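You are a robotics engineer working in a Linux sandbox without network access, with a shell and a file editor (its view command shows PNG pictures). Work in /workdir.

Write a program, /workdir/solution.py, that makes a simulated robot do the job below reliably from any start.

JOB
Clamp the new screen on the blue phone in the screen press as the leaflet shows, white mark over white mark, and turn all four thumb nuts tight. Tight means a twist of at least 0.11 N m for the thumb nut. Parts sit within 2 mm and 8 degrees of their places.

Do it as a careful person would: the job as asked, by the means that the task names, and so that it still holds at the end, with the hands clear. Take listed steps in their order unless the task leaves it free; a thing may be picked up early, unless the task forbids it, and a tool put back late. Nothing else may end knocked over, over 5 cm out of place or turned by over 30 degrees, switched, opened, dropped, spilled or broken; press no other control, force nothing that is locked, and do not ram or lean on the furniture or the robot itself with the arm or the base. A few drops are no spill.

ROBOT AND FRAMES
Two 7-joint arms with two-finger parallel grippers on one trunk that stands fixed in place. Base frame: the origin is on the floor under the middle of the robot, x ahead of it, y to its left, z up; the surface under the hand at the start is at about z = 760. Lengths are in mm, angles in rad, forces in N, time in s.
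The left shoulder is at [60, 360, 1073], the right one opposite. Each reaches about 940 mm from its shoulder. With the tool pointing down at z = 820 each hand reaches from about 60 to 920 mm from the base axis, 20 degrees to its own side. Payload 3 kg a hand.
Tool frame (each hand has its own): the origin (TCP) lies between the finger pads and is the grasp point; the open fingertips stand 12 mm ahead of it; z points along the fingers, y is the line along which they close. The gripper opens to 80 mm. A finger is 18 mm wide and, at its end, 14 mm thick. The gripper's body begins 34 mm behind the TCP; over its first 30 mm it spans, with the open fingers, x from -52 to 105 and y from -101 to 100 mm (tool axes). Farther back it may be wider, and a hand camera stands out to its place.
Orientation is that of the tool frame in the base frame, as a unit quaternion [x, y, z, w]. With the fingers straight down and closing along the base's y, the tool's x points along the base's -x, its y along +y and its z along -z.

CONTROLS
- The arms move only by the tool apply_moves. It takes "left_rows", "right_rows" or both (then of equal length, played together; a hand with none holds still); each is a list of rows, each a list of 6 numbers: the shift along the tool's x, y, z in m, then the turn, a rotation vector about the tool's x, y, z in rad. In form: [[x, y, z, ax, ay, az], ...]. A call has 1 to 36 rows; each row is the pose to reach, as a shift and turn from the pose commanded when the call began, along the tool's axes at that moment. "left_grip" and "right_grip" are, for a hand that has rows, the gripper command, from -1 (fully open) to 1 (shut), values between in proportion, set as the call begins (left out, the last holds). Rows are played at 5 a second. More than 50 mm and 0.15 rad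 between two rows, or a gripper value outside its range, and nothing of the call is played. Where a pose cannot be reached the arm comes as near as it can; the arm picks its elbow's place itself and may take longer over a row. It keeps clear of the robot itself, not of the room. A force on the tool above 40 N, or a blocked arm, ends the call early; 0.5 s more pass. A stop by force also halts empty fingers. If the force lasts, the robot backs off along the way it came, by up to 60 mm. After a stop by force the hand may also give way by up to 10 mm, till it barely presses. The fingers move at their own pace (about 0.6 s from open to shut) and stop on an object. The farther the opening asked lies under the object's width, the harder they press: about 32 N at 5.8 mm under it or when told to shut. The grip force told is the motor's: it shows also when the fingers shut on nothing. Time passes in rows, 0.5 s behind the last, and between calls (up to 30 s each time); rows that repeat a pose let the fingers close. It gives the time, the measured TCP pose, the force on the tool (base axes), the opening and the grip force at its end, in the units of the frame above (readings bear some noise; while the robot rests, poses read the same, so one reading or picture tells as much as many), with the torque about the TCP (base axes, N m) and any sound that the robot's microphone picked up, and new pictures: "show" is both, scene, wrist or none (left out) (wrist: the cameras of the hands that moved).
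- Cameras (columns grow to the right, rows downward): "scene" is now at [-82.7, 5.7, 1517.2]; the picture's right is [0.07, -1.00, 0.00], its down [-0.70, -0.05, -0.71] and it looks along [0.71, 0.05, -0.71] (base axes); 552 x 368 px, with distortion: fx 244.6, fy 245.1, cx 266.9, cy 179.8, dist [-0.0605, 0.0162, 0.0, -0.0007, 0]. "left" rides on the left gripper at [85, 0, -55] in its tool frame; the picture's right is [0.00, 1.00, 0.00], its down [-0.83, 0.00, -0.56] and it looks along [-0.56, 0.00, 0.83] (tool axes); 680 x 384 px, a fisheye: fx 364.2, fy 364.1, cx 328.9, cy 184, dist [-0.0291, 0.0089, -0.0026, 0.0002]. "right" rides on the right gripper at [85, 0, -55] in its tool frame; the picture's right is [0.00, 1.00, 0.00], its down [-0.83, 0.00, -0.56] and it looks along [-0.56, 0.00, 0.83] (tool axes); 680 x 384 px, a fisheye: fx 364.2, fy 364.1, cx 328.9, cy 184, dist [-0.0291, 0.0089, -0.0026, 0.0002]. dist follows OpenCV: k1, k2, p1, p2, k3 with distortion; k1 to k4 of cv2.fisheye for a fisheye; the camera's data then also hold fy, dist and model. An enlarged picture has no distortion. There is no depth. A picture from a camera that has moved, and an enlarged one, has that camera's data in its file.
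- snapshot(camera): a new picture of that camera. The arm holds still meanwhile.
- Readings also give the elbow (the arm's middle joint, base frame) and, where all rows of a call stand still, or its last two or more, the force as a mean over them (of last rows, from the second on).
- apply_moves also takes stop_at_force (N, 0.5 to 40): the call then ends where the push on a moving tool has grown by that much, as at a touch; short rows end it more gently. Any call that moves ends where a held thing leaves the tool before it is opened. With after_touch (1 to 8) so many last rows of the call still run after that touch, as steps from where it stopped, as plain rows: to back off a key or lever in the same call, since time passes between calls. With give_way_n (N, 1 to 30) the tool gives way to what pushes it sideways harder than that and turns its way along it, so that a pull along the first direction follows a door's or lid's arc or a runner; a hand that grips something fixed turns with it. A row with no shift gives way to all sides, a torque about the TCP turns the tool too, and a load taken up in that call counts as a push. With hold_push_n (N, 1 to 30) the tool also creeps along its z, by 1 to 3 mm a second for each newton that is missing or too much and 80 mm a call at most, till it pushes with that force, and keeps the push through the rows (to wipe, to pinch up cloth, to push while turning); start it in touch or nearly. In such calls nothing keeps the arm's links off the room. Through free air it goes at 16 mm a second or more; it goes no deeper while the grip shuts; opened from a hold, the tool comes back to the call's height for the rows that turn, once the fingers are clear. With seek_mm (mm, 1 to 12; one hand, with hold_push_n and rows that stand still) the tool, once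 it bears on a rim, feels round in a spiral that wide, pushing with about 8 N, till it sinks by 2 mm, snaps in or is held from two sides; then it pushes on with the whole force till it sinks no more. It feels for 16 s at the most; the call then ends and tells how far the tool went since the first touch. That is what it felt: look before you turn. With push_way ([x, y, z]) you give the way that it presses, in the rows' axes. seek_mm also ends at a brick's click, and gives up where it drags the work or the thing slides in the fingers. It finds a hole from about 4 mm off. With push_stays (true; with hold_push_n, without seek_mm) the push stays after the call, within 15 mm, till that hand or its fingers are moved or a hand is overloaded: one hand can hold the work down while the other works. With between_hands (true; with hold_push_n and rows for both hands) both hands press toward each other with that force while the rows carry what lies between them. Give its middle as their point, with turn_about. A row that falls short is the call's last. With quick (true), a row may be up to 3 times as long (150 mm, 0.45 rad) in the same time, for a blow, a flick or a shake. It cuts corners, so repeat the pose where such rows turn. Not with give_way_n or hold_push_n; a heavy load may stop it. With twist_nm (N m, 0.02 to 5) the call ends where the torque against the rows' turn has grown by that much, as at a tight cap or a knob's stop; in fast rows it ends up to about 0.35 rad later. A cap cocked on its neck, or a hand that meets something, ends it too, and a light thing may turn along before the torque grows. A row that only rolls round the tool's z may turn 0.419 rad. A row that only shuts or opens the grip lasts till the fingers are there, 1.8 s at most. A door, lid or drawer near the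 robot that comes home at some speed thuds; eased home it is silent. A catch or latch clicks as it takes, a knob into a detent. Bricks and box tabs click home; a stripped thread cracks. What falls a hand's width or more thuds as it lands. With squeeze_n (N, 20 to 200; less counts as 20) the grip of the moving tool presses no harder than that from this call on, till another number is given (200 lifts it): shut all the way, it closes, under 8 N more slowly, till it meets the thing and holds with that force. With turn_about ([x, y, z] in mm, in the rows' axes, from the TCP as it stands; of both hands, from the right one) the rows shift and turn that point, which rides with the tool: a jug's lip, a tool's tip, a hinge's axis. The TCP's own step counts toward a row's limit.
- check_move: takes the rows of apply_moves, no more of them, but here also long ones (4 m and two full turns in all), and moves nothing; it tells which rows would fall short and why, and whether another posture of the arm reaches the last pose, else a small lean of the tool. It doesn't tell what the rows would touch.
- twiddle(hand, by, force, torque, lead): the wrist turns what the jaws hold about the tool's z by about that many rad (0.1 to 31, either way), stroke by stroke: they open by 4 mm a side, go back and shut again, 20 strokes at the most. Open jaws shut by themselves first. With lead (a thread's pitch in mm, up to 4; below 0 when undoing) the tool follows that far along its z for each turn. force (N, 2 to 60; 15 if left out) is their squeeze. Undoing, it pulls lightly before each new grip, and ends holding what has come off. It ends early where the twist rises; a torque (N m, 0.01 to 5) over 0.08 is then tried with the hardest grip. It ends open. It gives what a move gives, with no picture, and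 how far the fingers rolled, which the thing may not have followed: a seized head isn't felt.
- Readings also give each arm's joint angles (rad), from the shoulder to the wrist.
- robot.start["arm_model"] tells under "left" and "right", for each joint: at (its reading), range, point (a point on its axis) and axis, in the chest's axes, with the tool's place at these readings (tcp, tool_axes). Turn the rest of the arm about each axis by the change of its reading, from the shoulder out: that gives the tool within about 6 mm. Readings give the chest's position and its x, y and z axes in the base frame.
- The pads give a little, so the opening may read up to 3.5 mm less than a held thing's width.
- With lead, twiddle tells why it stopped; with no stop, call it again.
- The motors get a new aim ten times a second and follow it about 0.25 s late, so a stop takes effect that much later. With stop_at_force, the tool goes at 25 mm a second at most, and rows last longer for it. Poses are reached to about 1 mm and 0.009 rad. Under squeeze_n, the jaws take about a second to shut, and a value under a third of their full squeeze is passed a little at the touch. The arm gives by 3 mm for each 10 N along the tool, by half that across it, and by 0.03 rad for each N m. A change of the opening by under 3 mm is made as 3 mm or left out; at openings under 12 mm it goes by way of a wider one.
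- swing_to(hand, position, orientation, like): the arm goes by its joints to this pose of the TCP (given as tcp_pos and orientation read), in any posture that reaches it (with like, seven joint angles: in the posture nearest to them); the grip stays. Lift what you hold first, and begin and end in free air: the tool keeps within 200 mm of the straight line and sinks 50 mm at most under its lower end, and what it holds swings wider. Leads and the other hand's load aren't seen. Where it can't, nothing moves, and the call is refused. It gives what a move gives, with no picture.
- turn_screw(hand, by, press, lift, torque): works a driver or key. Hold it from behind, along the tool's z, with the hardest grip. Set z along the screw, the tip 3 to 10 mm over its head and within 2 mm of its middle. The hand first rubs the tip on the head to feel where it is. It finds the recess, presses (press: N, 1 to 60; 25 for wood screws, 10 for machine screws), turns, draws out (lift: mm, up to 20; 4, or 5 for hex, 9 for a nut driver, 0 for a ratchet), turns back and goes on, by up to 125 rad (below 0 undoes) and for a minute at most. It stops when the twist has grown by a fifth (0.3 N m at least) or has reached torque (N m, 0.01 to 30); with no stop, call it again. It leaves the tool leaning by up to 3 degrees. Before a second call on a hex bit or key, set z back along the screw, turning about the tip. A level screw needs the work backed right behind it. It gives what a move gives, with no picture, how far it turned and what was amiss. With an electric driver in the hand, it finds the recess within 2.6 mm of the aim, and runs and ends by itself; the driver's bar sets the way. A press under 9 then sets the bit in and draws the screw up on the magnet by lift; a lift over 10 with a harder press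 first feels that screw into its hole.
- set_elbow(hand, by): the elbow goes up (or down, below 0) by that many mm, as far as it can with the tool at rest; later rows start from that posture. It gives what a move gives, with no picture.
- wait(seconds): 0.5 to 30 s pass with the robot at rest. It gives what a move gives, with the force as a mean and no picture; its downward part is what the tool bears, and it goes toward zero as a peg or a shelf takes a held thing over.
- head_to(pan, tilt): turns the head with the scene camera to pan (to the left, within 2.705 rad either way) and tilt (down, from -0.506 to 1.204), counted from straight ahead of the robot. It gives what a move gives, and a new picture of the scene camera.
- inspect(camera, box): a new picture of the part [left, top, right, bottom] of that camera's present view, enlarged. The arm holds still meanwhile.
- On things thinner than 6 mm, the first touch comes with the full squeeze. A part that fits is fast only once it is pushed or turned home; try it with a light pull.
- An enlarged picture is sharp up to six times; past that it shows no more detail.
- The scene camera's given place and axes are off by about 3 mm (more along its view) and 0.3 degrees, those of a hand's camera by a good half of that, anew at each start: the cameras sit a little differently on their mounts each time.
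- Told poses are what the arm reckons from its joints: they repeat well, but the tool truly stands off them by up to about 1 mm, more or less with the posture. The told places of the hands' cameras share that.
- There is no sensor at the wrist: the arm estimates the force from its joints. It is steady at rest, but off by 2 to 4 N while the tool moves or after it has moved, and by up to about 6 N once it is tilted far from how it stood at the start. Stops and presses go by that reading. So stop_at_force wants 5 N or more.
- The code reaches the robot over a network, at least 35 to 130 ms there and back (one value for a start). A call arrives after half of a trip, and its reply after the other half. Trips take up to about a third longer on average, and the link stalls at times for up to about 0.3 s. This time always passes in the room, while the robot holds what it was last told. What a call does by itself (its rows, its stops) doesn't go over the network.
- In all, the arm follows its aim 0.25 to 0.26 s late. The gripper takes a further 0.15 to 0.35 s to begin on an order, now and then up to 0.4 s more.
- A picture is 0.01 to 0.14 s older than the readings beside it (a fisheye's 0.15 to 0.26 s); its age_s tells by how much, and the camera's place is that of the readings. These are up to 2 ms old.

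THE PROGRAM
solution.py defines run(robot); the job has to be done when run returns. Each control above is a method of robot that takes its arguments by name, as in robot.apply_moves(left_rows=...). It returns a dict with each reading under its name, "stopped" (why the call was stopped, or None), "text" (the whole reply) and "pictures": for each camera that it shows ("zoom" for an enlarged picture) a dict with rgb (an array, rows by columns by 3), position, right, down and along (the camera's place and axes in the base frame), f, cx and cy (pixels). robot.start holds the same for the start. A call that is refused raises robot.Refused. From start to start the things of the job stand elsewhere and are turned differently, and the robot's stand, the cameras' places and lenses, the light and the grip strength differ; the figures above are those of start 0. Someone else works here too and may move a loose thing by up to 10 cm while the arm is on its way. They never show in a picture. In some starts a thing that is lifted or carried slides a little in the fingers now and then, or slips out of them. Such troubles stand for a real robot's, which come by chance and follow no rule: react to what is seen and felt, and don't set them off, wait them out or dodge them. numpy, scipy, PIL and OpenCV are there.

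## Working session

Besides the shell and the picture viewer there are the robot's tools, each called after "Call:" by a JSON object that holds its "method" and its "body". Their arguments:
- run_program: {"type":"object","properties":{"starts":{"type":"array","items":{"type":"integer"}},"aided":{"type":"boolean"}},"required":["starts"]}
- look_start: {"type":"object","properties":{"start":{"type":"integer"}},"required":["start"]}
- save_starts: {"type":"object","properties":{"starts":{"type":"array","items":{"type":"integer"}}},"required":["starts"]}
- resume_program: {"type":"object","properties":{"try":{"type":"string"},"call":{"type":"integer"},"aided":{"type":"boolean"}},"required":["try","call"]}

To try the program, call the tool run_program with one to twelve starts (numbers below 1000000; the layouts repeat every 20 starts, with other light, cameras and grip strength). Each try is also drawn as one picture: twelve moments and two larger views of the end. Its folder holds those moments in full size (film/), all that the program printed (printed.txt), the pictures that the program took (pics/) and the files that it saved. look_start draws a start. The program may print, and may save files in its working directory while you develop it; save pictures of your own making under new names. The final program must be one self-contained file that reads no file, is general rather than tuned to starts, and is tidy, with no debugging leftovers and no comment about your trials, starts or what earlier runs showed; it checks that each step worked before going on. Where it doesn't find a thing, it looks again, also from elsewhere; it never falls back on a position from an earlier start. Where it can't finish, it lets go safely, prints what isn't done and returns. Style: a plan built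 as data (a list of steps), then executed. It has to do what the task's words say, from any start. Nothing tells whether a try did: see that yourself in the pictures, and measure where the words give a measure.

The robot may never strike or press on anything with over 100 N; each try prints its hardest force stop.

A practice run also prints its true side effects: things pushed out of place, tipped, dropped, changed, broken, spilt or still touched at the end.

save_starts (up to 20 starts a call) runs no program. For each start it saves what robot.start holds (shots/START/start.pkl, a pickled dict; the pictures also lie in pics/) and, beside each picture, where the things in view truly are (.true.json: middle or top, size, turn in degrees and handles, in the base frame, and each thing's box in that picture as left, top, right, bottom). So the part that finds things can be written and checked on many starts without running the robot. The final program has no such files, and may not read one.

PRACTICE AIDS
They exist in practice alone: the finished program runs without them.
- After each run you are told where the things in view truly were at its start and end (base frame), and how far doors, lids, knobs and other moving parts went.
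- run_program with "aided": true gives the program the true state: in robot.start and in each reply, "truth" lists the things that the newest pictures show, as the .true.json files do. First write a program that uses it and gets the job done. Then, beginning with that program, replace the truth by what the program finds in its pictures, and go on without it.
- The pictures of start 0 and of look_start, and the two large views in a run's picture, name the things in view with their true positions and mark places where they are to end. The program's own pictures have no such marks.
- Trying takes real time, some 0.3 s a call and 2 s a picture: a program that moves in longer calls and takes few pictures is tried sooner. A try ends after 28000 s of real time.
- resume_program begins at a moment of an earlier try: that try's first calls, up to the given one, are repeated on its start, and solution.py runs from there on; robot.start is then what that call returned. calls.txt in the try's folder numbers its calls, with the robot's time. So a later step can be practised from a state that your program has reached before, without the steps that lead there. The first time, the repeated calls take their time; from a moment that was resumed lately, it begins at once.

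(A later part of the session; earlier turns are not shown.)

```bash
cd /workdir && cat src/f_job.py
```

```text
# ---------------------------------------------------------------------------------------- the job

Load = namedtuple("Load", "hand part grip")
TRAVEL_Z = 890
PARK = (380, 440, 1050)
SCAN_Z = 1010
PLAY, CENTRED = 0.6, 1.3
PITCH = 1.0
TORQUE, TIGHT = 0.25, 0.18
FACET, FLAT = np.pi / 6, np.pi / 4
TURNING_YAW = {"left": -0.8, "right": 0.0}
NUT_SET = PRESS.STUD_TOP - 4
PRESS_STAYS = (1, 1, 0.5, 0.003, 0.003, 0.01)


def raised(stance, z):
    return np.array([*stance[:2], max(stance[2], z), *stance[3:]])


class Job:
    """The steps of the plan, and what they share."""

    def __init__(self, robot):
        self.robot = robot
        self.hands = {side: Hand(robot, side) for side in ("left", "right")}
        self.out = set(self.hands.values())
        self.scene = self.load = self.missing = None

    # ------------------------------------------------------------------------------------ moving

    def route(self, hand, goal):
        """The stances that lead to a goal above everything and around the leaflet."""
        if self.scene is None:
            return [goal]
        up, over = (raised(stance, TRAVEL_Z + 70 * norm(stance[4:])) for stance in (hand.aim, goal))
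        safe_x = self.scene.leaflet[0, 3] - 90
        around = [np.array([min(stance[0], safe_x), *stance[1:]]) for stance in (up, over)]
        routes = [[up, over, goal], [up, *around, over, goal]]
        if self.load is None and norm(goal[:3] - hand.aim[:3]) < 120:
            routes.insert(0, [goal])
        boxes = self.scene.obstacles() + self.scene.supports()

        def clearance(stances):
            return min(room(tool_at(stance), hand.opening, boxes) for stance in between([hand.aim, *stances], 20, 0.2))

        way = max(routes, key=lambda stances: min(clearance(stances), 5))
        return [stance for stance, last in zip(way, [hand.aim, *way]) if norm(stance - last) > 0] or [goal]

    def handiest(self, place):
        return min(self.hands.values(), key=lambda hand: hand.strain(hand.upright(place)) + (hand not in self.out))

    def travel(self, hand, tool, opening=None):
        self.park(self.out - {hand})
        self.out.add(hand)
        hand.go(*self.route(hand, hand.stance_for(tool)), opening=opening)

    def park(self, hands):
        for hand in sorted(hands, key=lambda hand: hand.side):
            hand.go(*self.route(hand, np.array([PARK[0], hand.sign * PARK[1], PARK[2], 0, 0, 0])))
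            self.out.discard(hand)

    def step_back(self, hand, opening=None):
        """Open the fingers, if asked, and draw them straight back."""
        if opening is not None:
            hand.grip(opening)
        hand.go(stance_of(backed(tool_at(hand.aim), STAND_OFF), hand.aim[3]))

    # ------------------------------------------------------------------------------------ looking

    def survey(self):
        """Find the board, the press, the leaflet and the loose parts with the head camera."""
        self.park(self.out)
        lens = self.robot.head_to(pan=0, tilt=0.9)["pictures"]["scene"]
        views = []
        for x, y in product((370, 690), (-360, 30, 420)):
            corners = carry(inv(camera_of(lens)), grid((x - 165, x + 165), (y - 200, y + 200), BOARD_Z))
            picture = self.robot.inspect(camera="scene", box=zoom_box(lens, corners))["pictures"]["zoom"]
            views.append(View(picture["rgb"], camera_of(picture), picture["f"], (picture["cx"], picture["cy"])))
        bench = (220, -560), (900, 620), BOARD_Z + 4
        seen = find_board(from_above(views, *bench))
        if seen.support < 0.4:
            raise Setback("the board is not to be seen")
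        board = self.scene.board if self.scene else level(seen.place, TABLE_Z)
        for view in views:
            view.camera = board @ inv(seen.place) @ view.camera
        top = from_above(views, *bench)
        press = find_press(top, board)
        if self.scene is None:
            if press.support < 0.5:
                raise Setback("the press is not to be seen")
            self.scene = Scene(board, find_leaflet(top, board).place, level(press.place, BOARD_Z))
        elif press.support > 0.5 and norm((press.place - self.scene.press)[:2, 3]) > 5:
            self.scene.press = level(press.place, self.scene.press[2, 3])
        self.scene.renew(find_things(top, self.scene))
        dbg("survey", round(seen.support, 2), round(press.support, 2), [t.part.name[-5:] for t in self.scene.loose])  # DBG

    def calibrate(self, side):
        """Learn how a hand's camera sits by looking at the press from three sides."""
        hand, scene = self.hands[side], self.scene
        first = not any(other.calibrated for other in self.hands.values())
        tools, views, places = [], [], []
        hand.camera_error = np.zeros(6)
        for turn in (0, 1.57, 3.0):
            above = pose(scene.press[:3, 3] + 140 * Z, -hand.sign * turn * Z) @ pose(-12 * X) @ DOWN
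            self.travel(hand, above, opening=0)
            view = hand.look(Box(scene.press, (-62, -94, PRESS.DECK), (62, 94, PRESS.STUD_TOP - 15)))
            guesses = [scene.press @ pose(z * Z, angle * Z) for z in (-8, 0, 8) for angle in (-0.02, 0, 0.02)]
            fit = locate(view, PRESS, guesses, [21 * X, 21 * Y], 1.5, (5, 5, 8, 0.01, 0.01, 0.03))
            if fit.support < 0.55:
                raise Setback(f"the {side} camera does not see the press")
            tools, views, places = tools + [hand.tool], views + [view], places + [fit.place]

        seen_z = np.mean([place[2, 3] for place in places])
        z = seen_z if first and abs(seen_z - scene.press[2, 3]) > 5 else scene.press[2, 3]
        terms = np.vstack([np.c_[-tool[:3, :3], X, Y] for tool in tools])
        rough = np.linalg.lstsq(terms, np.concatenate([place[:3, 3] - z * Z for place in places]), rcond=None)[0]

        def unpack(x):
            press = pose((*rough[3:], z), heading(places[0]) * Z) @ pose((*x[6:8], 0), x[8:])
            return x[:6] + (*rough[:3], 0, 0, 0), press

        def model(x):
            error, press = unpack(x)
            return press, [hand.camera(tool, view.camera[:3, :3], error) for tool, view in zip(tools, views)]

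        x, support = align(views, PRESS, model, (3, 3, 3, 0.005, 0.005, 0.005, 3, 3, 0.002, 0.002, 0.02), 1.5)
        if support < 0.55:
            raise Setback(f"the {side} camera's views of the press do not agree")
        hand.camera_error, press = unpack(x)
        dbg("calibrate", side, round(support, 2), hand.camera_error[:3], hand.camera_error[3:] * 1000, show(press))  # DBG
        if first:
            scene.shift(pose((press - scene.press)[:3, 3]))
        scene.press, hand.calibrated = level(press, z), True

    def press_in(self, view, *blockers):
        """The place of the press, which is loose, in a picture that shows it."""
        view = view.behind(*self.scene.stack(), *blockers)
        fit = locate(view, PRESS, [self.scene.press], [4 * X, 4 * Y], 1, PRESS_STAYS)
        if fit.support < 0.7:
            guesses = [self.scene.press @ pose(turn=angle * Z) for angle in np.linspace(-0.15, 0.15, 15)]
            fit = best(fit, locate(view, PRESS, guesses, [20 * X, 20 * Y], 1.3, PRESS_STAYS))
        dbg("  press", round(fit.support, 2), show(fit.place), pic=(view, [(PRESS, fit.place)]))  # DBG
        if fit.support < 0.45:
            raise Setback("the press is not where it was")
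        return fit.place

    def follow_press(self, hand, *blockers):
        """Take a picture of the press and note where it is now. Returns the picture and the fitted place."""
        view = hand.look(Box(self.scene.press, (-56, -88, PRESS.DECK), (56, 88, PRESS.STUD_TOP)))
        press = self.press_in(view, *blockers)
        self.scene.press = level(press, self.scene.press[2, 3])
        return view, press

    def looks_aside(self, hand, thing, tool):
        """Pictures of a thing from either side of the tool's pose, the easier side first."""
        scene = self.scene
        above = pose((*thing.place[:2, 3], max(TRAVEL_Z, thing.place[2, 3] + 90)), hand.stance_for(tool)[3] * Z) @ DOWN

        def effort(at):
            return hand.strain(at) + crowding(scene, at, 80) + at[0, 3] / 1000

        sides = sorted((above @ pose(y * Y) for y in (-55, 55)), key=effort)
        for aside in sides[:1 + int(effort(sides[1]) < np.inf)]:
            self.travel(hand, aside, opening=min(80, thing.part.size[1] + 10))
            yield hand.look(thing.box(35), [] if scene.in_press(thing) else [PRESS.box(scene.press)])

    def scan(self, part, point):
        """Look around a point with a hand camera for more parts of a kind. Returns whether any were found."""
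        scene = self.scene
        above = pose((max(point[0] - 55, 360), point[1], SCAN_Z))
        region = Box(pose((*point[:2], BOARD_Z)), (-120, -140, 0), (180, 140, 40))
        hand, views = self.handiest(above), []
        for y in (-50, 50):
            self.travel(hand, above @ pose(y * Y) @ DOWN, opening=80)
            views.append(hand.look(region, [LEAFLET.box(scene.leaflet)]))
        listed = len(scene.loose)
        for fit in find_fallen(views, part, region):
            dbg("scan", part.name, round(fit.support, 2), show(fit.place), scene.is_new(views, part, fit), pic=fit.support > 0.5 and (views[1], [(part, fit.place)]))  # DBG
            if scene.is_new(views, part, fit):
                scene.loose.append(Thing(part, fit.place))
        return len(scene.loose) > listed

    def seek(self, part):
        """Look for a part of which none is listed: from the head, then with a hand all along the bench."""
        self.survey()
        points = [self.scene.press[:3, 3], *carry(self.scene.board, grid([-30], (-110, 110, -330, 330), 0))]
        if not self.scene.spare(part) and not any(self.scan(part, point) for point in points):
            raise Setback(f"no {part.name} is to be found")

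    # ------------------------------------------------------------------------------------ taking

    def choose(self, part, seat):
        """A loose part of this kind, a hand for it, and a grasp."""

        def effort(pair):
            thing, hand = pair
            tool = hand.upright(thing.place)
            return (hand.strain(tool) + norm(hand.from_shoulder(tool)) / 200 + (hand not in self.out) +
                    (0 if seat is None else hand.strain(hand.upright(seat))) +
                    20 * thing.failures.total() + 10 * thing.failures[hand] - 100 * self.scene.in_press(thing))

        for thing, hand in sorted(product(self.scene.spare(part), self.hands.values()), key=effort):
            for grasp in grasps(self.scene, hand, thing, seat)[:1]:
                return thing, hand, grasp
        return None

    def measure(self, hand, thing, tool):
        """A first look at a thing, from beside the tool's pose. Its close neighbours are measured too."""
        part, scene = thing.part, self.scene
        guesses = postures(part, level(thing.place, thing.place[2, 3]), (-6, 0, 6)) + [thing.place]
        if part.symmetry == 1:
            guesses += [guess @ pose(turn=np.pi * Z) for guess in guesses]
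        for view in self.looks_aside(hand, thing, tool):
            fit = locate(view, part, guesses, [14 * X, 14 * Y], 1.3, LYING_ANYHOW)
            dbg("look1", part.name, hand.side, round(fit.support, 2), show(fit.place), pic=(view, [(part, fit.place)]))  # DBG
            if fit.support > 0.65:
                break
        else:
            self.miss(thing)
        thing.place = fit.place
        for other in scene.loose:
            if other is not thing and thing.box().distance(other.box().skin(10)).min() < 30:
                fit = locate(view, other.part, postures(other.part, other.place, (0,)), [6 * X, 6 * Y], 1.3, LYING_FLAT)
                other.place = fit.place if fit.support > 0.8 else other.place
        return view

    def miss(self, thing):
        self.scene.loose.remove(thing)
        self.missing = thing
        raise Setback(f"the {thing.part.name} is not where it was")

    def reachable_grasp(self, hand, thing, seat):
        for grasp in grasps(self.scene, hand, thing, seat):
            way = self.route(hand, hand.stance_for(backed(grasp.tool, STAND_OFF)))
            if hand.can_follow(way + [hand.stance_for(grasp.tool)]):
                return grasp
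        return None

    def take(self, thing, hand, grasp, seat):
        """Measure a thing in two looks, grasp it and lift it, unless the looks leave no way to grasp it."""
        part, scene = thing.part, self.scene
        thing.failures[hand] += 1
        first_view = self.measure(hand, thing, grasp.tool)
        if not (grasp := self.reachable_grasp(hand, thing, seat)):
            return
        self.travel(hand, backed(grasp.tool, STAND_OFF), opening=grasp.opening)
        view = hand.look(thing.box(12))
        guesses = [thing.place] + [level(thing.place, thing.place[2, 3] + rise) for rise in (-4, 0, 4)]
        fit = best(*(refine([first_view, view], part, guess, LYING_ANYHOW, 3) for guess in guesses))
        dbg("look2", round(fit.support, 2), show(fit.place), pic=(view, [(part, fit.place)]))  # DBG
        if fit.support < 0.6:
            self.miss(thing)
        thing.place = fit.place
        if not (grasp := self.reachable_grasp(hand, thing, seat)):
            return
        self.travel(hand, backed(grasp.tool, STAND_OFF - 10), opening=grasp.opening)
        dbg("grasp", hand.stance_for(grasp.tool), grasp.opening, "hold", stance_of(inv(thing.place) @ grasp.tool, 0),  # DBG
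            "room", round(room(grasp.tool, grasp.opening, scene.obstacles(thing)), 1))  # DBG
        if hand.feel_to(hand.stance_for(grasp.tool)) > 1.5:
            self.step_back(hand)
            raise Setback(f"the fingers met something on the way to the {part.name}")
        hand.grip(0)
        if not hand.has(part):
            self.step_back(hand, grasp.opening)
            raise Setback(f"the fingers missed the {part.name}")
        grip = inv(hand.tool) @ thing.place
        self.load = Load(hand, part, pose(-carry(grip, (part.height + part.collar) / 2 * Z)[1] * Y) @ grip)
        scene.loose.remove(thing)
        scene.note_risers(thing)
        dbg("gripped", hand.opening, hand.force)  # DBG
        self.step_back(hand)

    def drag(self, hand, thing, place):
        """Slide a thing to a place close by, with the fingertips pressing lightly on its top."""
        top = hand.upright(thing.place @ pose((thing.part.height - thing.part.sunk) * Z))

        def effort(tool):
            return hand.strain(tool) + crowding(self.scene, tool, 4, thing)

        tool = min((top @ pose(turn=angle * Z) for angle in (0, 0.5, -0.5, 1, -1, 1.5)), key=effort)
        if effort(tool) == np.inf:
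            raise Setback(f"the fingers find no room at the {thing.part.name}")
        self.travel(hand, backed(tool, 25), opening=4)
        hand.grip(4)
        hand.feel_to(hand.stance_for(backed(tool, 2)))
        hand.move([hand.stance_for(backed(tool, -2.5))], step=1, stop_at_force=2 * GUARD)
< truncated lines 290-298 >
...))
        hand = self.handiest(thing.place)
        thing.failures[hand] += 1
        self.measure(hand, thing, hand.upright(thing.place))
        if not grasps(self.scene, hand, thing, None):
            self.drag(hand, thing, roomier(self.scene, thing))

    def fetch(self, part, seat):
        """Get a part into a hand that reaches the seat, by way of the other hand if need be."""
        for _ in range(6):
            if self.load:
                break
            if not self.scene.spare(part):
                self.seek(part)
            elif choice := self.choose(part, seat):
                self.take(*choice, seat)
            elif choice := self.choose(part, None):
                self.take(*choice, None)
                if self.load:
                    self.put_aside(self.hands.values())
            else:
                self.make_room(part)
        if not self.load:
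            raise Setback(f"no {part.name} can be grasped")

    # ------------------------------------------------------------------------------------ laying

    def best_pose(self, seat):
        """Of the equal ways to seat the load, the one that suits the arm best."""
        hand, part, grip = self.load

        def effort(place):
            tool = pose(8 * Z) @ place @ inv(grip)
            turn = abs(hand.stance_for(tool)[3] - hand.aim[3])
            return hand.strain(tool) + min(crowding(self.scene, tool, hand.opening + 8), 50) + 0.3 * turn

        return min(alike(part, seat), key=effort)

    def see_load(self):
        """Measure how the load sits in the fingers. Returns whether it was seen."""
        hand, part, grip = self.load
        view = hand.look(part.box(hand.tool @ grip, 8))
        place = hand.tool @ grip
        kept = locate(view, part, [place], [5 * hand.tool[:3, 0]], 0.7, (1.5, 1.5, 0.4, 0.03, 0.015, 0.15))
        spans = [12 * hand.tool[:3, 0], 6 * hand.tool[:3, 2]]
        square = hand.tool @ frame(grip[:3, 3], (DOWN @ level(DOWN @ grip, 0))[:3, :3])
        tips = [pose(turn=angle * (inv(base) @ hand.tool)[:3, 1]) for base in (place, square)
                for angle in np.linspace(-0.3, 0.3, 11)]
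        slid = locate(view, part, [base @ tip for base, tip in zip([place] * 11 + [square] * 11, tips)], spans, 1, LYING_ANYHOW)
        fit = slid if slid.support > kept.support + 0.08 else kept
        dbg("  load", round(kept.support, 2), delta(inv(place) @ kept.place), "|", round(slid.support, 2), delta(inv(place) @ slid.place), pic=(view, [(part, fit.place)]))  # DBG
        if not hand.has(part):
            raise Setback(f"the {part.name} has slipped out of the fingers")
        if fit.support > 0.45:
            self.load = Load(hand, part, inv(hand.tool) @ fit.place)
        return fit.support > 0.45

    def lowest(self, tool, hand):
        """The tool's pose, raised as far as the fingertips need to stay clear of what lies below."""
        for rise in np.arange(-0.3, 9, 0.4):
            if min(room(pose(rise * Z) @ tool, hand.opening + spare, self.scene.supports()) for spare in (2, 9)) > 0.3:
                break
        return pose(rise * Z) @ tool

    def let_go(self):
        hand, part, grip = self.load
        thing, self.load = Thing(part, hand.tool @ grip), None
        self.scene.loose.append(thing)
        self.step_back(hand, part.size[1] + 8)
        return thing

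    def put_aside(self, hands):
        """Leave the load on a free spot of the board."""
        hand, part, grip = self.load
        tool = self.best_pose(free_spot(self.scene, hands, part)) @ inv(grip)
        self.travel(hand, pose(STAND_OFF * Z) @ tool)
        hand.feel_to(hand.stance_for(self.lowest(tool, hand)), slow=15)
        self.let_go()

    def set_in(self, seat):
        """Bring the load over its seat in the press, line it up by sight, lower it and let go."""
        hand, part, scene = self.load.hand, self.load.part, self.scene
        seat = inv(scene.press) @ self.best_pose(scene.press @ seat)
        guide = PRESS.STUD_TOP + 4 if part in (BAR, WASHER, NUT) else PRESS.PIN_TOP

        def tool_for(press, height):
            place = press @ pose((height - seat[2, 3]) * Z) @ seat
            return place @ inv(self.load.grip)

        self.travel(hand, tool_for(scene.press, PRESS.STUD_TOP + 10))
        if guide < PRESS.STUD_TOP and hand.feel_to(hand.stance_for(tool_for(scene.press, guide + 6)), slow=1):
            self.step_back(hand)
            raise Setback(f"the {part.name} met something above the press")
        for _ in range(5):
            if not self.see_load():
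                break
            held = hand.tool @ self.load.grip
            _, press = self.follow_press(hand, part.box(held))
            if not part.symmetry:
                seat = seat @ pose(turn=heading(inv(press @ seat) @ held) * Z)
            hover = hand.stance_for(tool_for(press, guide + 6))
            change = hover - hand.aim
            hand.go(hover, step=10)
            dbg("  hover", change[:3], change[3:] * 1000)  # DBG
            if norm(change[:3]) < 3 and norm(change[3:]) < 0.04:
                goal = hand.stance_for(self.lowest(tool_for(press, seat[2, 3] + (part is SCREEN)), hand))
                short = hand.feel_to(goal, slow=12)
                dbg("  down", round(short, 1), (hand.stance - goal)[:3], hand.force)  # DBG
                if part is SCREEN and not short:
                    hand.settle(goal)
                    dbg("  settled", (hand.stance - goal)[:4], hand.force)  # DBG
                if short < 2.5:
                    return self.let_go()
                hand.go(hover)
        self.put_aside([hand])
        raise Setback(f"the {part.name} does not go into its seat")

    def check(self, hand, thing, seat):
        """Measure a thing that was just let go, from a second place too if it seems amiss."""
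        part, scene = thing.part, self.scene
        views = [hand.look(part.box(scene.press @ seat, 22))]
        near = min(alike(part, scene.press @ seat), key=lambda place: abs(heading(inv(place) @ thing.place)))
        guess = near if part.symmetry else level(thing.place, near[2, 3])
        fit = locate(views[0], part, [guess], [2 * X, 2 * Y], 0.7, (1.5, 1.5, 1, 0.02, 0.015, 0.1))
        if part in (PHONE, SCREEN):
            scene.press = level(self.press_in(views[0], part.box(fit.place)), scene.press[2, 3])
        sideways, height = misfit(part, fit.place, scene.press @ seat)
        dbg("check", round(fit.support, 2), delta(inv(scene.press @ seat) @ fit.place), round(height, 2), pic=(views[0], [(part, fit.place)]))  # DBG
        dbg("      ", truth(self, part.name.split()[-1], near=scene.press))  # DBG
        if fit.support < 0.55 or sideways > CENTRED or height > 3:
            views.append(next(self.looks_aside(hand, thing, hand.tool)))
            fit = refine(views, part, fit.place, LYING_ANYHOW, 2)
            dbg("check2", round(fit.support, 2), delta(inv(scene.press @ seat) @ fit.place), pic=(views[1], [(part, fit.place)]))  # DBG
        if fit.support < 0.5:
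            self.miss(thing)
        thing.place = fit.place

    def centre(self, thing, seat):
        """Grip the screen where it lies, just above the rim of the phone, and slide it to its seat."""
        part, place = thing.part, self.scene.press @ seat
        hand = self.handiest(place)
        thing.failures[hand] += 1
        hold = min((backed(pose(0.8 * Z, angle * Z) @ DOWN, TIP) for angle in (0, np.pi)),
                   key=lambda hold: hand.strain(place @ hold) + abs(hand.stance_for(place @ hold)[3] - hand.aim[3]))
        tool, goal = level(thing.place, place[2, 3]) @ hold, hand.stance_for(place @ hold)
        self.travel(hand, backed(tool, 25), opening=part.size[1] + 12)
        if hand.feel_to(hand.stance_for(tool)) < 1.5:
            hand.settle(hand.stance_for(tool))
            hand.grip(0)
            if hand.has(part) and not hand.feel_to(goal):
                hand.settle(goal)
        dbg("centre", hand.opening, (hand.stance - goal)[:4], hand.force)  # DBG
        self.step_back(hand, part.size[1] + 8)
        self.check(hand, thing, seat)

    def lay(self, part, x, y, z, angle=0.0):
        """Put a part into the press at this place in the press's frame. Only the screen has no guides."""
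        scene = self.scene
        seat = level(scene.laid[-1].place, z) if part is SCREEN else pose((x, y, z), angle * Z)
        for _ in range(6):
            place = scene.press @ seat
            thing = next((thing for thing in scene.spare(part) if max(misfit(part, thing.place, place)) < 3.5), None)
            if thing is None:
                self.fetch(part, place)
                self.check(self.load.hand, self.set_in(seat), seat)
            elif part is SCREEN and misfit(part, thing.place, place)[0] > CENTRED + 0.2 * thing.failures.total():
                self.centre(thing, seat)
            else:
                play = np.clip((thing.place - place)[:2, 3], -PLAY, PLAY)
                scene.loose.remove(thing)
                scene.laid.append(Thing(part, inv(scene.press) @ pose((*play, 0)) @ place))
                return
        raise Setback(f"the {part.name} does not sit well")

    # ------------------------------------------------------------------------------------ screwing

    def nut_on(self, stud):
        return min((thing for thing in self.scene.laid if thing.part is NUT),
                   key=lambda thing: norm(thing.place[:2, 3] - stud))

    def see_nut(self, stud):
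        """Measure how high the nut stands on a stud and how it is turned. Returns the hand that looks at it."""
        scene, nut = self.scene, self.nut_on(stud)
        hand = self.handiest(scene.press @ nut.place)
        above = carry(scene.press @ nut.place, (STAND_OFF + 20) * Z)
        self.travel(hand, pose(above, TURNING_YAW[hand.side] * Z) @ DOWN, opening=NUT.size[1] + 9)
        view, press = self.follow_press(hand)
        guesses = [press @ pose((*stud, nut.place[2, 3]), k * FACET / 3 * Z) for k in range(3)]
        fit = locate(view, NUT, guesses, [6 * Z], 0.7, (0.4, 0.4, 2, 0.02, 0.02, 0.2))
        dbg("nut", stud, round(fit.support, 2), delta(inv(press) @ fit.place), round(nut.turns, 2), pic=(view, [(NUT, fit.place)]))  # DBG
        if fit.support < 0.55:
            raise Setback("a thumb nut is not to be seen on its stud")
        seen = inv(press) @ fit.place
        nut.place = pose((*stud, seen[2, 3]), heading(seen) * Z)
        return hand

    def reach_nut(self, hand, nut):
        """Bring the open fingers from above down around a nut, square to its flats."""
        yaw = TURNING_YAW[hand.side] + wrap(nut.flats - TURNING_YAW[hand.side], FLAT)
        goal = np.array([*carry(self.scene.press @ nut.place, (NUT.collar + 3 + TIP) * Z), yaw, 0, 0])
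        hand.go(raised(goal, goal[2] + 20))
        if hand.feel_to(goal) > 1.5:
            self.step_back(hand)
            raise Setback("the fingers met something at a thumb nut")

    def run_down(self, stud, turns):
        """Turn the nut on a stud till it has made so many turns in all, or till it resists."""
        nut, hand, stopped = self.nut_on(stud), self.see_nut(stud), None
        self.reach_nut(hand, nut)
        hand.grip(NUT.size[1] + 9, squeeze=200)
        while not stopped and (angle := 2 * np.pi * (turns - nut.turns)) > 0.5:
            reply = self.robot.twiddle(hand=hand.side, by=angle, force=15, torque=TORQUE, lead=PITCH)
            hand.take_over(reply)
            dbg("twiddle", round(angle, 1), reply["fingers rolled"], reply["strokes"], reply["stopped"], hand.stance, reply["clock"])  # DBG
            stopped = reply["stopped"]
            nut.turns += max(float(reply["fingers rolled"]), 0.1) / (2 * np.pi)
        nut.flats = hand.stance[3]
        self.step_back(hand)
        if stopped and "torque" not in stopped:
            raise Setback(f"a thumb nut could not be turned: {stopped}")

    def twist(self, hand, nut):
        """Give a nut one slow stroke, to a little past where it resists. Returns the torque that it bore."""
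        self.reach_nut(hand, nut)
        hand.grip(0, squeeze=30)
        start = hand.stance  # DBG
        resisted = hand.move([hand.aim - 0.9 * YAW], turn=0.03, twist_nm=TORQUE)
        if resisted:
            hand.move([hand.aim - 0.07 * YAW], turn=0.03)
        hand.rest()
        holding, nut.flats = hand.torque, hand.stance[3] + (0.1 if resisted else 0)
        width = hand.opening  # DBG
        hand.grip(NUT.size[1] + 9)
        borne = holding - hand.torque
        dbg("  twist", round(np.degrees(start[3] - hand.stance[3]), 1), bool(resisted), "held", round(borne, 2), "w", width, "yaw", round(np.degrees(hand.stance[3]), 1))  # DBG
        self.step_back(hand)
        return borne

    def stands_tight(self, stud, proved):
        """Whether a nut is still turned as when it proved tight. If it is not, twist it and try to prove it."""
        nut, hand = self.nut_on(stud), self.see_nut(stud)
        if stud in proved and abs(wrap(heading(nut.place) - proved[stud], FACET)) < 0.02:
            return True
        dbg("  crept", stud in proved and round(np.degrees(wrap(heading(nut.place) - proved[stud], FACET)), 1))  # DBG
        proved.pop(stud, None)
        for _ in range(4):
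            before, torque = heading(nut.place), self.twist(hand, nut)
            hand = self.see_nut(stud)
            dbg("  advance", round(np.degrees(wrap(before - heading(nut.place), FACET)), 1))  # DBG
            if torque > TIGHT and abs(wrap(heading(nut.place) - before, FACET)) < 0.035:
                proved[stud] = heading(nut.place)
                break
        return False

    def tighten(self, studs, washer_top):
        """Go round the nuts till each has borne the torque without turning, and has stayed so."""
        proved = {}
        if not any(all([self.stands_tight(stud, proved) for stud in studs]) for _ in range(12)):
            raise Setback("the thumb nuts do not get tight")
        if any(self.nut_on(stud).place[2, 3] > washer_top + 1 for stud in studs):
            raise Setback("a thumb nut has jammed above its washer")

    # ------------------------------------------------------------------------------------ mishaps

    def recover(self):
        """Take stock after a setback: look for what has gone missing, or else survey the bench anew."""
        if self.load:
            hand, part, grip = self.load
            hand.grip(0)
            if not hand.has(part):
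                self.load, self.missing = None, Thing(part, hand.tool @ grip)
        missing, self.missing = self.missing, None
        if not (missing and self.scan(missing.part, missing.place[:3, 3])):
            self.survey()

    def finish(self):
        """Put down whatever is held and draw both hands back."""
        if self.load and self.load.hand.has(self.load.part):
            self.put_aside([self.load.hand])
        self.park(self.out)
```

```bash
cd /workdir && cat src/c_survey.py src/g_plan.py
```

```text
# ---------------------------------------------------------------------------------------- survey

TABLE_Z = 760
BOARD_Z = TABLE_Z + BOARD.height
LYING_FLAT = (3, 3, 3, 0.001, 0.001, 0.05)
LYING_ANYHOW = (3, 3, 4, 0.2, 0.2, 0.15)
TUMBLED = (6, 6, 10, 0.3, 0.3, 0.2)
HALF_TURN = np.radians(np.arange(-90, 90, 3))
SLAB = Prism(rounded(138, 57, 8), 10, 3)
FLAT_PARTS = {BED_PAD: 0.2, PHONE: 0.3, SCREEN: 0.15, CUSHION: 0.2, PLATE: 0}  # with the share of edges that hardly show


class Thing:
    """A part that lies somewhere, and how often each hand has failed with it.

    Of a nut, also the turns that it was given, and the yaw at which the fingers last lay flat on it.
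    """

    def __init__(self, part, place):
        self.part, self.place, self.failures = part, place, Counter()
        self.turns = self.flats = 0.0

    def box(self, grow=0):
        return self.part.box(self.place, grow)


def turned(z, headings):
    return [pose(z * Z, angle * Z) for angle in headings]


def find_board(top):
    guess = spot(top, BOARD.rim, turned(TABLE_Z, np.radians(np.arange(-30, 31))), 1, 3)[0].place
    return refine([top], BOARD, guess, (5, 5, 10, 0.006, 0.006, 0.02), 5)


def find_press(top, board):
    guesses = [s.place for s in spot(top, PRESS.rim, turned(BOARD_Z, HALF_TURN), 12, 2) if on_bench(board, s.place)]
    return best(Fit(board, 0.0), *(locate(top, PRESS, [guess], [3 * X, 3 * Y], 1, LYING_FLAT) for guess in guesses[:5]))


def find_leaflet(top, board):
    guess = board @ pose((BOARD.size[0] / 2 + 10, 0, 5))
    return locate(top, LEAFLET, [guess], [30 * X, 150 * Y], 1.5, (3, 3, 0.1, 0.001, 0.001, 0.02))


def on_bench(board, place):
    """Whether a place lies on the board or close to it."""
    x, y, _ = carry(inv(board), place[:3, 3])
    return -200 < x < 260 and abs(y) < 455


def grid(xs, ys, z):
    return [(x, y, z) for x in xs for y in ys]


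def tell_apart(top, faces, parts, grey):
    """Share out the flat parts among the top faces that were seen, each the right way round."""

    def likeness(face, part):
        red, green, blue = np.median(top.colours(face, grid(np.linspace(-55, 55, 9), (-15, 0, 15), 0)), 0) / grey
        coloured = BED_PAD if red > 1.6 * green else CUSHION if green > max(1.25 * red, 1.4 * blue) else None
        guess = pose(-part.height * Z) @ face
        turns = [half + nudge for half in (0, np.pi) for nudge in (-0.03, 0, 0.03)]
        fit = locate(top, part, [guess @ pose(turn=turn * Z) for turn in turns], [4 * X, 4 * Y], 1, LYING_FLAT)
        colour_fits = coloured is (part if part in (BED_PAD, CUSHION) else None)
        return Fit(fit.place, colour_fits * (fit.support + FLAT_PARTS[part]))

    fits = [[likeness(face, part) for part in parts] for face in faces]
    merits = np.reshape([fit.support for row in fits for fit in row], (len(faces), len(parts)))
    return [Thing(parts[k], fits[n][k].place) for n, k in zip(*linear_sum_assignment(-merits)) if merits[n, k] > 0.6]


def find_things(top, scene):
    """The loose parts that lie about flat on the bench in a view from above."""
    grey = np.median(top.colours(scene.board, grid(np.linspace(-120, 120, 13), np.linspace(-310, 310, 31), 6)), 0)
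    taken = [LEAFLET.box(scene.leaflet), PRESS.box(scene.press)]

    def spots(shape, edges, headings, shrink, least, suits=lambda place: True):
        for place, support in spot(top, edges, turned(BOARD_Z, headings), 40, shrink):
            free = not any(box.hides(top.camera[:3, 3], carry(place, shape.height * Z)) for box in taken)
            if support > least and free and on_bench(scene.board, place) and suits(place):
                taken.append(shape.box(place, 3))
                yield place

    def blueness(place, points):
        red, _, blue = np.median(top.colours(place, points), 0) / grey
        return blue / red

    faces = [place @ pose(SLAB.height * Z) for place in spots(SLAB, SLAB.rim, HALF_TURN, 2, 0.8)]
    things = tell_apart(top, faces, [part for part in FLAT_PARTS if all(laid.part is not part for laid in scene.laid)], grey)
    along = grid(np.linspace(-30, 30, 9), (-4, 0, 4), BAR.height)
    things += [Thing(BAR, place) for place in
               spots(BAR, BAR.top, HALF_TURN, 1.5, 0.66, lambda place: blueness(place, along) > 1.7)]
    knob = np.vstack([loop(polygon(12.8, 40), NUT.height - 1, 9), loop(polygon(3.3, 16), NUT.height - 1, 9)])
    for part, edges, radius, least in ((NUT, knob, 8, 0.72), (WASHER, WASHER.top, 6.2, 0.66)):
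        ring = loop(polygon(radius, 12), part.height, 9)[:, :3]
        things += [Thing(part, place) for place in
                   spots(part, edges, [0], 1, least, lambda place: blueness(place, ring) < 1.4)]
    return things


def find_fallen(views, part, region):
    """Fits of a part in any posture within a box, in two views from different places; the best first."""
    if part.symmetry:
        tips = list(product((0, -0.35, 0.35), (0, -0.25, 0.25, -0.5, 0.5)))
        headings = np.arange(0, 2 * np.pi / part.symmetry, 0.06)
    else:
        tips, headings = [(0, 0), *polygon(0.3, 8), *polygon(0.6, 8)], [0]
    guesses = [pose((*region.place[:2, 3], BOARD_Z + rise), angle * Z) @ pose(turn=(*tip, 0))
               for rise in (3, 23, 43, 63) for angle in headings for tip in tips]
    top = from_above(views[:1], region.low, region.high, BOARD_Z + 25)
    fits = []
    for place, _ in spot(top, part.top, guesses, 14, 2 if part.symmetry else 1):
        place = refine(views[:1], part, place, TUMBLED, 5).place
        sight = place[:3, 3] - views[0].camera[:3, 3]
        place = locate(views[1], part, [place], [sight * 45 / norm(sight)], 1.5, TUMBLED).place
        fits.append(refine(views, part, place, TUMBLED, 3))
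    lying = [fit for fit in fits if slope(fit.place) < 0.7 and fit.place[2, 3] > TABLE_Z - 5]
    return sorted(lying, key=lambda fit: -fit.support)


def postures(part, place, heights):
    """Ways in which a part may lie near a place: turned a little, tipped, or higher or lower."""
    length, width, height = part.size
    if part.symmetry:
        tips = [(0, 0), (6 / width, 0), (-6 / width, 0), (0, 7 / length), (0, -7 / length)]
        turns = [pose(turn=angle * Z) @ pose(turn=(*tip, 0)) for tip in tips for angle in (-0.08, -0.04, 0, 0.04, 0.08)]
    else:
        turns = [pose()] + [pose(turn=(*tip, 0)) for angle in (0.15, 0.55) for tip in polygon(angle, 8)]
    return [pose(rise * Z) @ place @ pose(height * Z) @ turn @ pose(-height * Z) for turn in turns for rise in heights]


class Scene:
    """What is known of the bench. The places of laid parts are kept in the frame of the press."""

    def __init__(self, board, leaflet, press):
        self.board, self.leaflet, self.press = board, leaflet, press
        self.loose, self.laid, self.risers = [], [], []

    def shift(self, change):
        self.board, self.leaflet, self.press = (change @ place for place in (self.board, self.leaflet, self.press))
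        for thing in self.loose:
            thing.place = change @ thing.place

    def spare(self, part):
        return [thing for thing in self.loose if thing.part is part]

    def lacks(self, part):
        """Whether some part of this kind is neither laid nor known to lie about."""
        return sum(thing.part is part for thing in self.loose + self.laid) < part.count

    def is_new(self, views, part, fit):
        """Whether a fit shows a part that is lacking, rather than a known thing that looks like it."""

        def close(place):
            return norm((place - fit.place)[:2, 3]) < 12

        if fit.support < 0.6 or not self.lacks(part) or any(close(thing.place) for thing in self.loose):
            return False
        similar = [thing for thing in self.laid if abs(thing.part.size[0] - part.size[0]) < 15]
        under = [thing for thing in similar if close(self.press @ thing.place)][-1:]
        return all(thing.part is not part and
                   refine(views, thing.part, self.press @ thing.place, LYING_FLAT, 1).support < fit.support - 0.05
                   for thing in under)

    def floors(self):
        return [Box(self.board, (-600, -900, -50), (600, 900, 0)), BOARD.box(self.board)] + self.risers

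    def stack(self):
        return [thing.part.box(self.press @ thing.place) for thing in self.laid]

    def walls(self):
        """The leaflet, and the two ends of the room that the job may take up."""
        ends = [Box(self.board @ pose(y * Y), (-600, -100, 0), (600, 100, 150)) for y in (-620, 620)]
        return [LEAFLET.box(self.leaflet)] + ends

    def posts(self):
        posts = [(stud, PRESS.STUD_TOP) for stud in PRESS.STUDS] + [(pin, PRESS.PIN_TOP) for pin in PRESS.PINS]
        return [Box(self.press @ pose((*at, 0)), (-3, -3, 0), (3, 3, top)) for at, top in posts]

    def supports(self):
        """What the fingertips may come very near to."""
        return self.floors() + [PRESS.box(self.press)] + self.stack()

    def obstacles(self, besides=None):
        """What the hand should keep well away from."""
        return self.walls() + self.posts() + [thing.box(1) for thing in self.loose if thing is not besides]

    def in_press(self, thing):
        return (np.abs(carry(inv(self.press), thing.place[:3, 3])[:2]) < PRESS.size[:2] / 2).all()

    def note_risers(self, thing):
        """A flat part that lay level above the board leaves the two ribs behind that it lay on."""
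        above = thing.place[2, 3] - carry(self.board, BOARD.height * Z)[2]
        if thing.part in FLAT_PARTS and 5 < above < 9 and slope(thing.place) < 0.03 and not self.in_press(thing):
            self.risers += [Box(thing.place @ pose(x * X), (-4, -23, -8), (4, 23, 0)) for x in (-35, 35)]

    def renew(self, things):
        """Take over a new list of loose things, but keep what is known of those that have not moved."""
        known, self.loose = self.loose, [thing for thing in self.loose if self.in_press(thing)]
        for thing in things:
            same = [old for old in known if old.part is thing.part and norm((old.place - thing.place)[:2, 3]) < 9]
            self.loose.append(same[0] if same and same[0] not in self.loose else thing)


# ---------------------------------------------------------------------------------------- the plan

Step = namedtuple("Step", "name action arguments")
ATTEMPTS = 5
LENGTHWISE = np.pi / 2
BED_Z = PRESS.DECK
PHONE_Z = BED_Z + BED_PAD.height
SCREEN_Z = PHONE_Z + PHONE.height
CUSHION_Z = SCREEN_Z + SCREEN.height - 0.5
PLATE_Z = CUSHION_Z + CUSHION.height
BAR_Z = PLATE_Z + PLATE.height
WASHER_Z = BAR_Z + BAR.height
NUT_Z = WASHER_Z + WASHER.height
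CROSSWISE = {"far left": (43, 40), "near right": (-43, -40), "far right": (43, -40), "near left": (-43, 40)}

PLAN = [
    Step("survey the bench", Job.survey, ()),
    Step("calibrate the right camera", Job.calibrate, ("right",)),
    Step("calibrate the left camera", Job.calibrate, ("left",)),
    Step("lay the bed pad", Job.lay, (BED_PAD, 0, 0, BED_Z, LENGTHWISE)),
    Step("lay the phone", Job.lay, (PHONE, 0, 0, PHONE_Z, LENGTHWISE)),
    Step("lay the screen, mark over mark", Job.lay, (SCREEN, 0, 0, SCREEN_Z, LENGTHWISE)),
    Step("lay the cushion pad", Job.lay, (CUSHION, 0, 0, CUSHION_Z, LENGTHWISE)),
    Step("lay the press plate", Job.lay, (PLATE, 0, 0, PLATE_Z, LENGTHWISE)),
    Step("lay the right bar", Job.lay, (BAR, 0, -40, BAR_Z)),
    Step("lay the left bar", Job.lay, (BAR, 0, 40, BAR_Z)),
    *(Step(f"lay the {name} washer", Job.lay, (WASHER, *stud, WASHER_Z)) for name, stud in CROSSWISE.items()),
    *(Step(f"set the {name} nut on its stud", Job.lay, (NUT, *stud, NUT_SET)) for name, stud in CROSSWISE.items()),
    *(Step(f"run the {name} nut down to {turns} turns", Job.run_down, (stud, turns))
      for turns in (3, 4.5, 5.3, 7) for name, stud in CROSSWISE.items()),
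    Step("tighten the nuts crosswise", Job.tighten, (list(CROSSWISE.values()), NUT_Z)),
    Step("try each nut once more", Job.tighten, (list(CROSSWISE.values()), NUT_Z)),
]


def attempt(job, action, *arguments):
    """Do one thing. Returns whether it worked."""
    try:
        action(job, *arguments)
    except (Setback, job.robot.Refused) as setback:
        print(f"Setback: {setback}.")
        return False
    return True


def run(robot):
    robot = Spy(robot)  # DBG
    job = Job(robot)
    job = resumed(robot) or job  # DBG
    for number, step in enumerate(PLAN):
        if number < FIRST: continue  # DBG
        dbg("==", number, step.name, save_state(job, number))  # DBG
        if not any((k == 0 or attempt(job, Job.recover)) and attempt(job, step.action, *step.arguments)
                   for k in range(ATTEMPTS)):
            print(f"Not done: {step.name}, and the {len(PLAN) - number - 1} steps after it.")
            break
    else:
        print("The screen is clamped and all four nuts are tight.")
    attempt(job, Job.finish)
```

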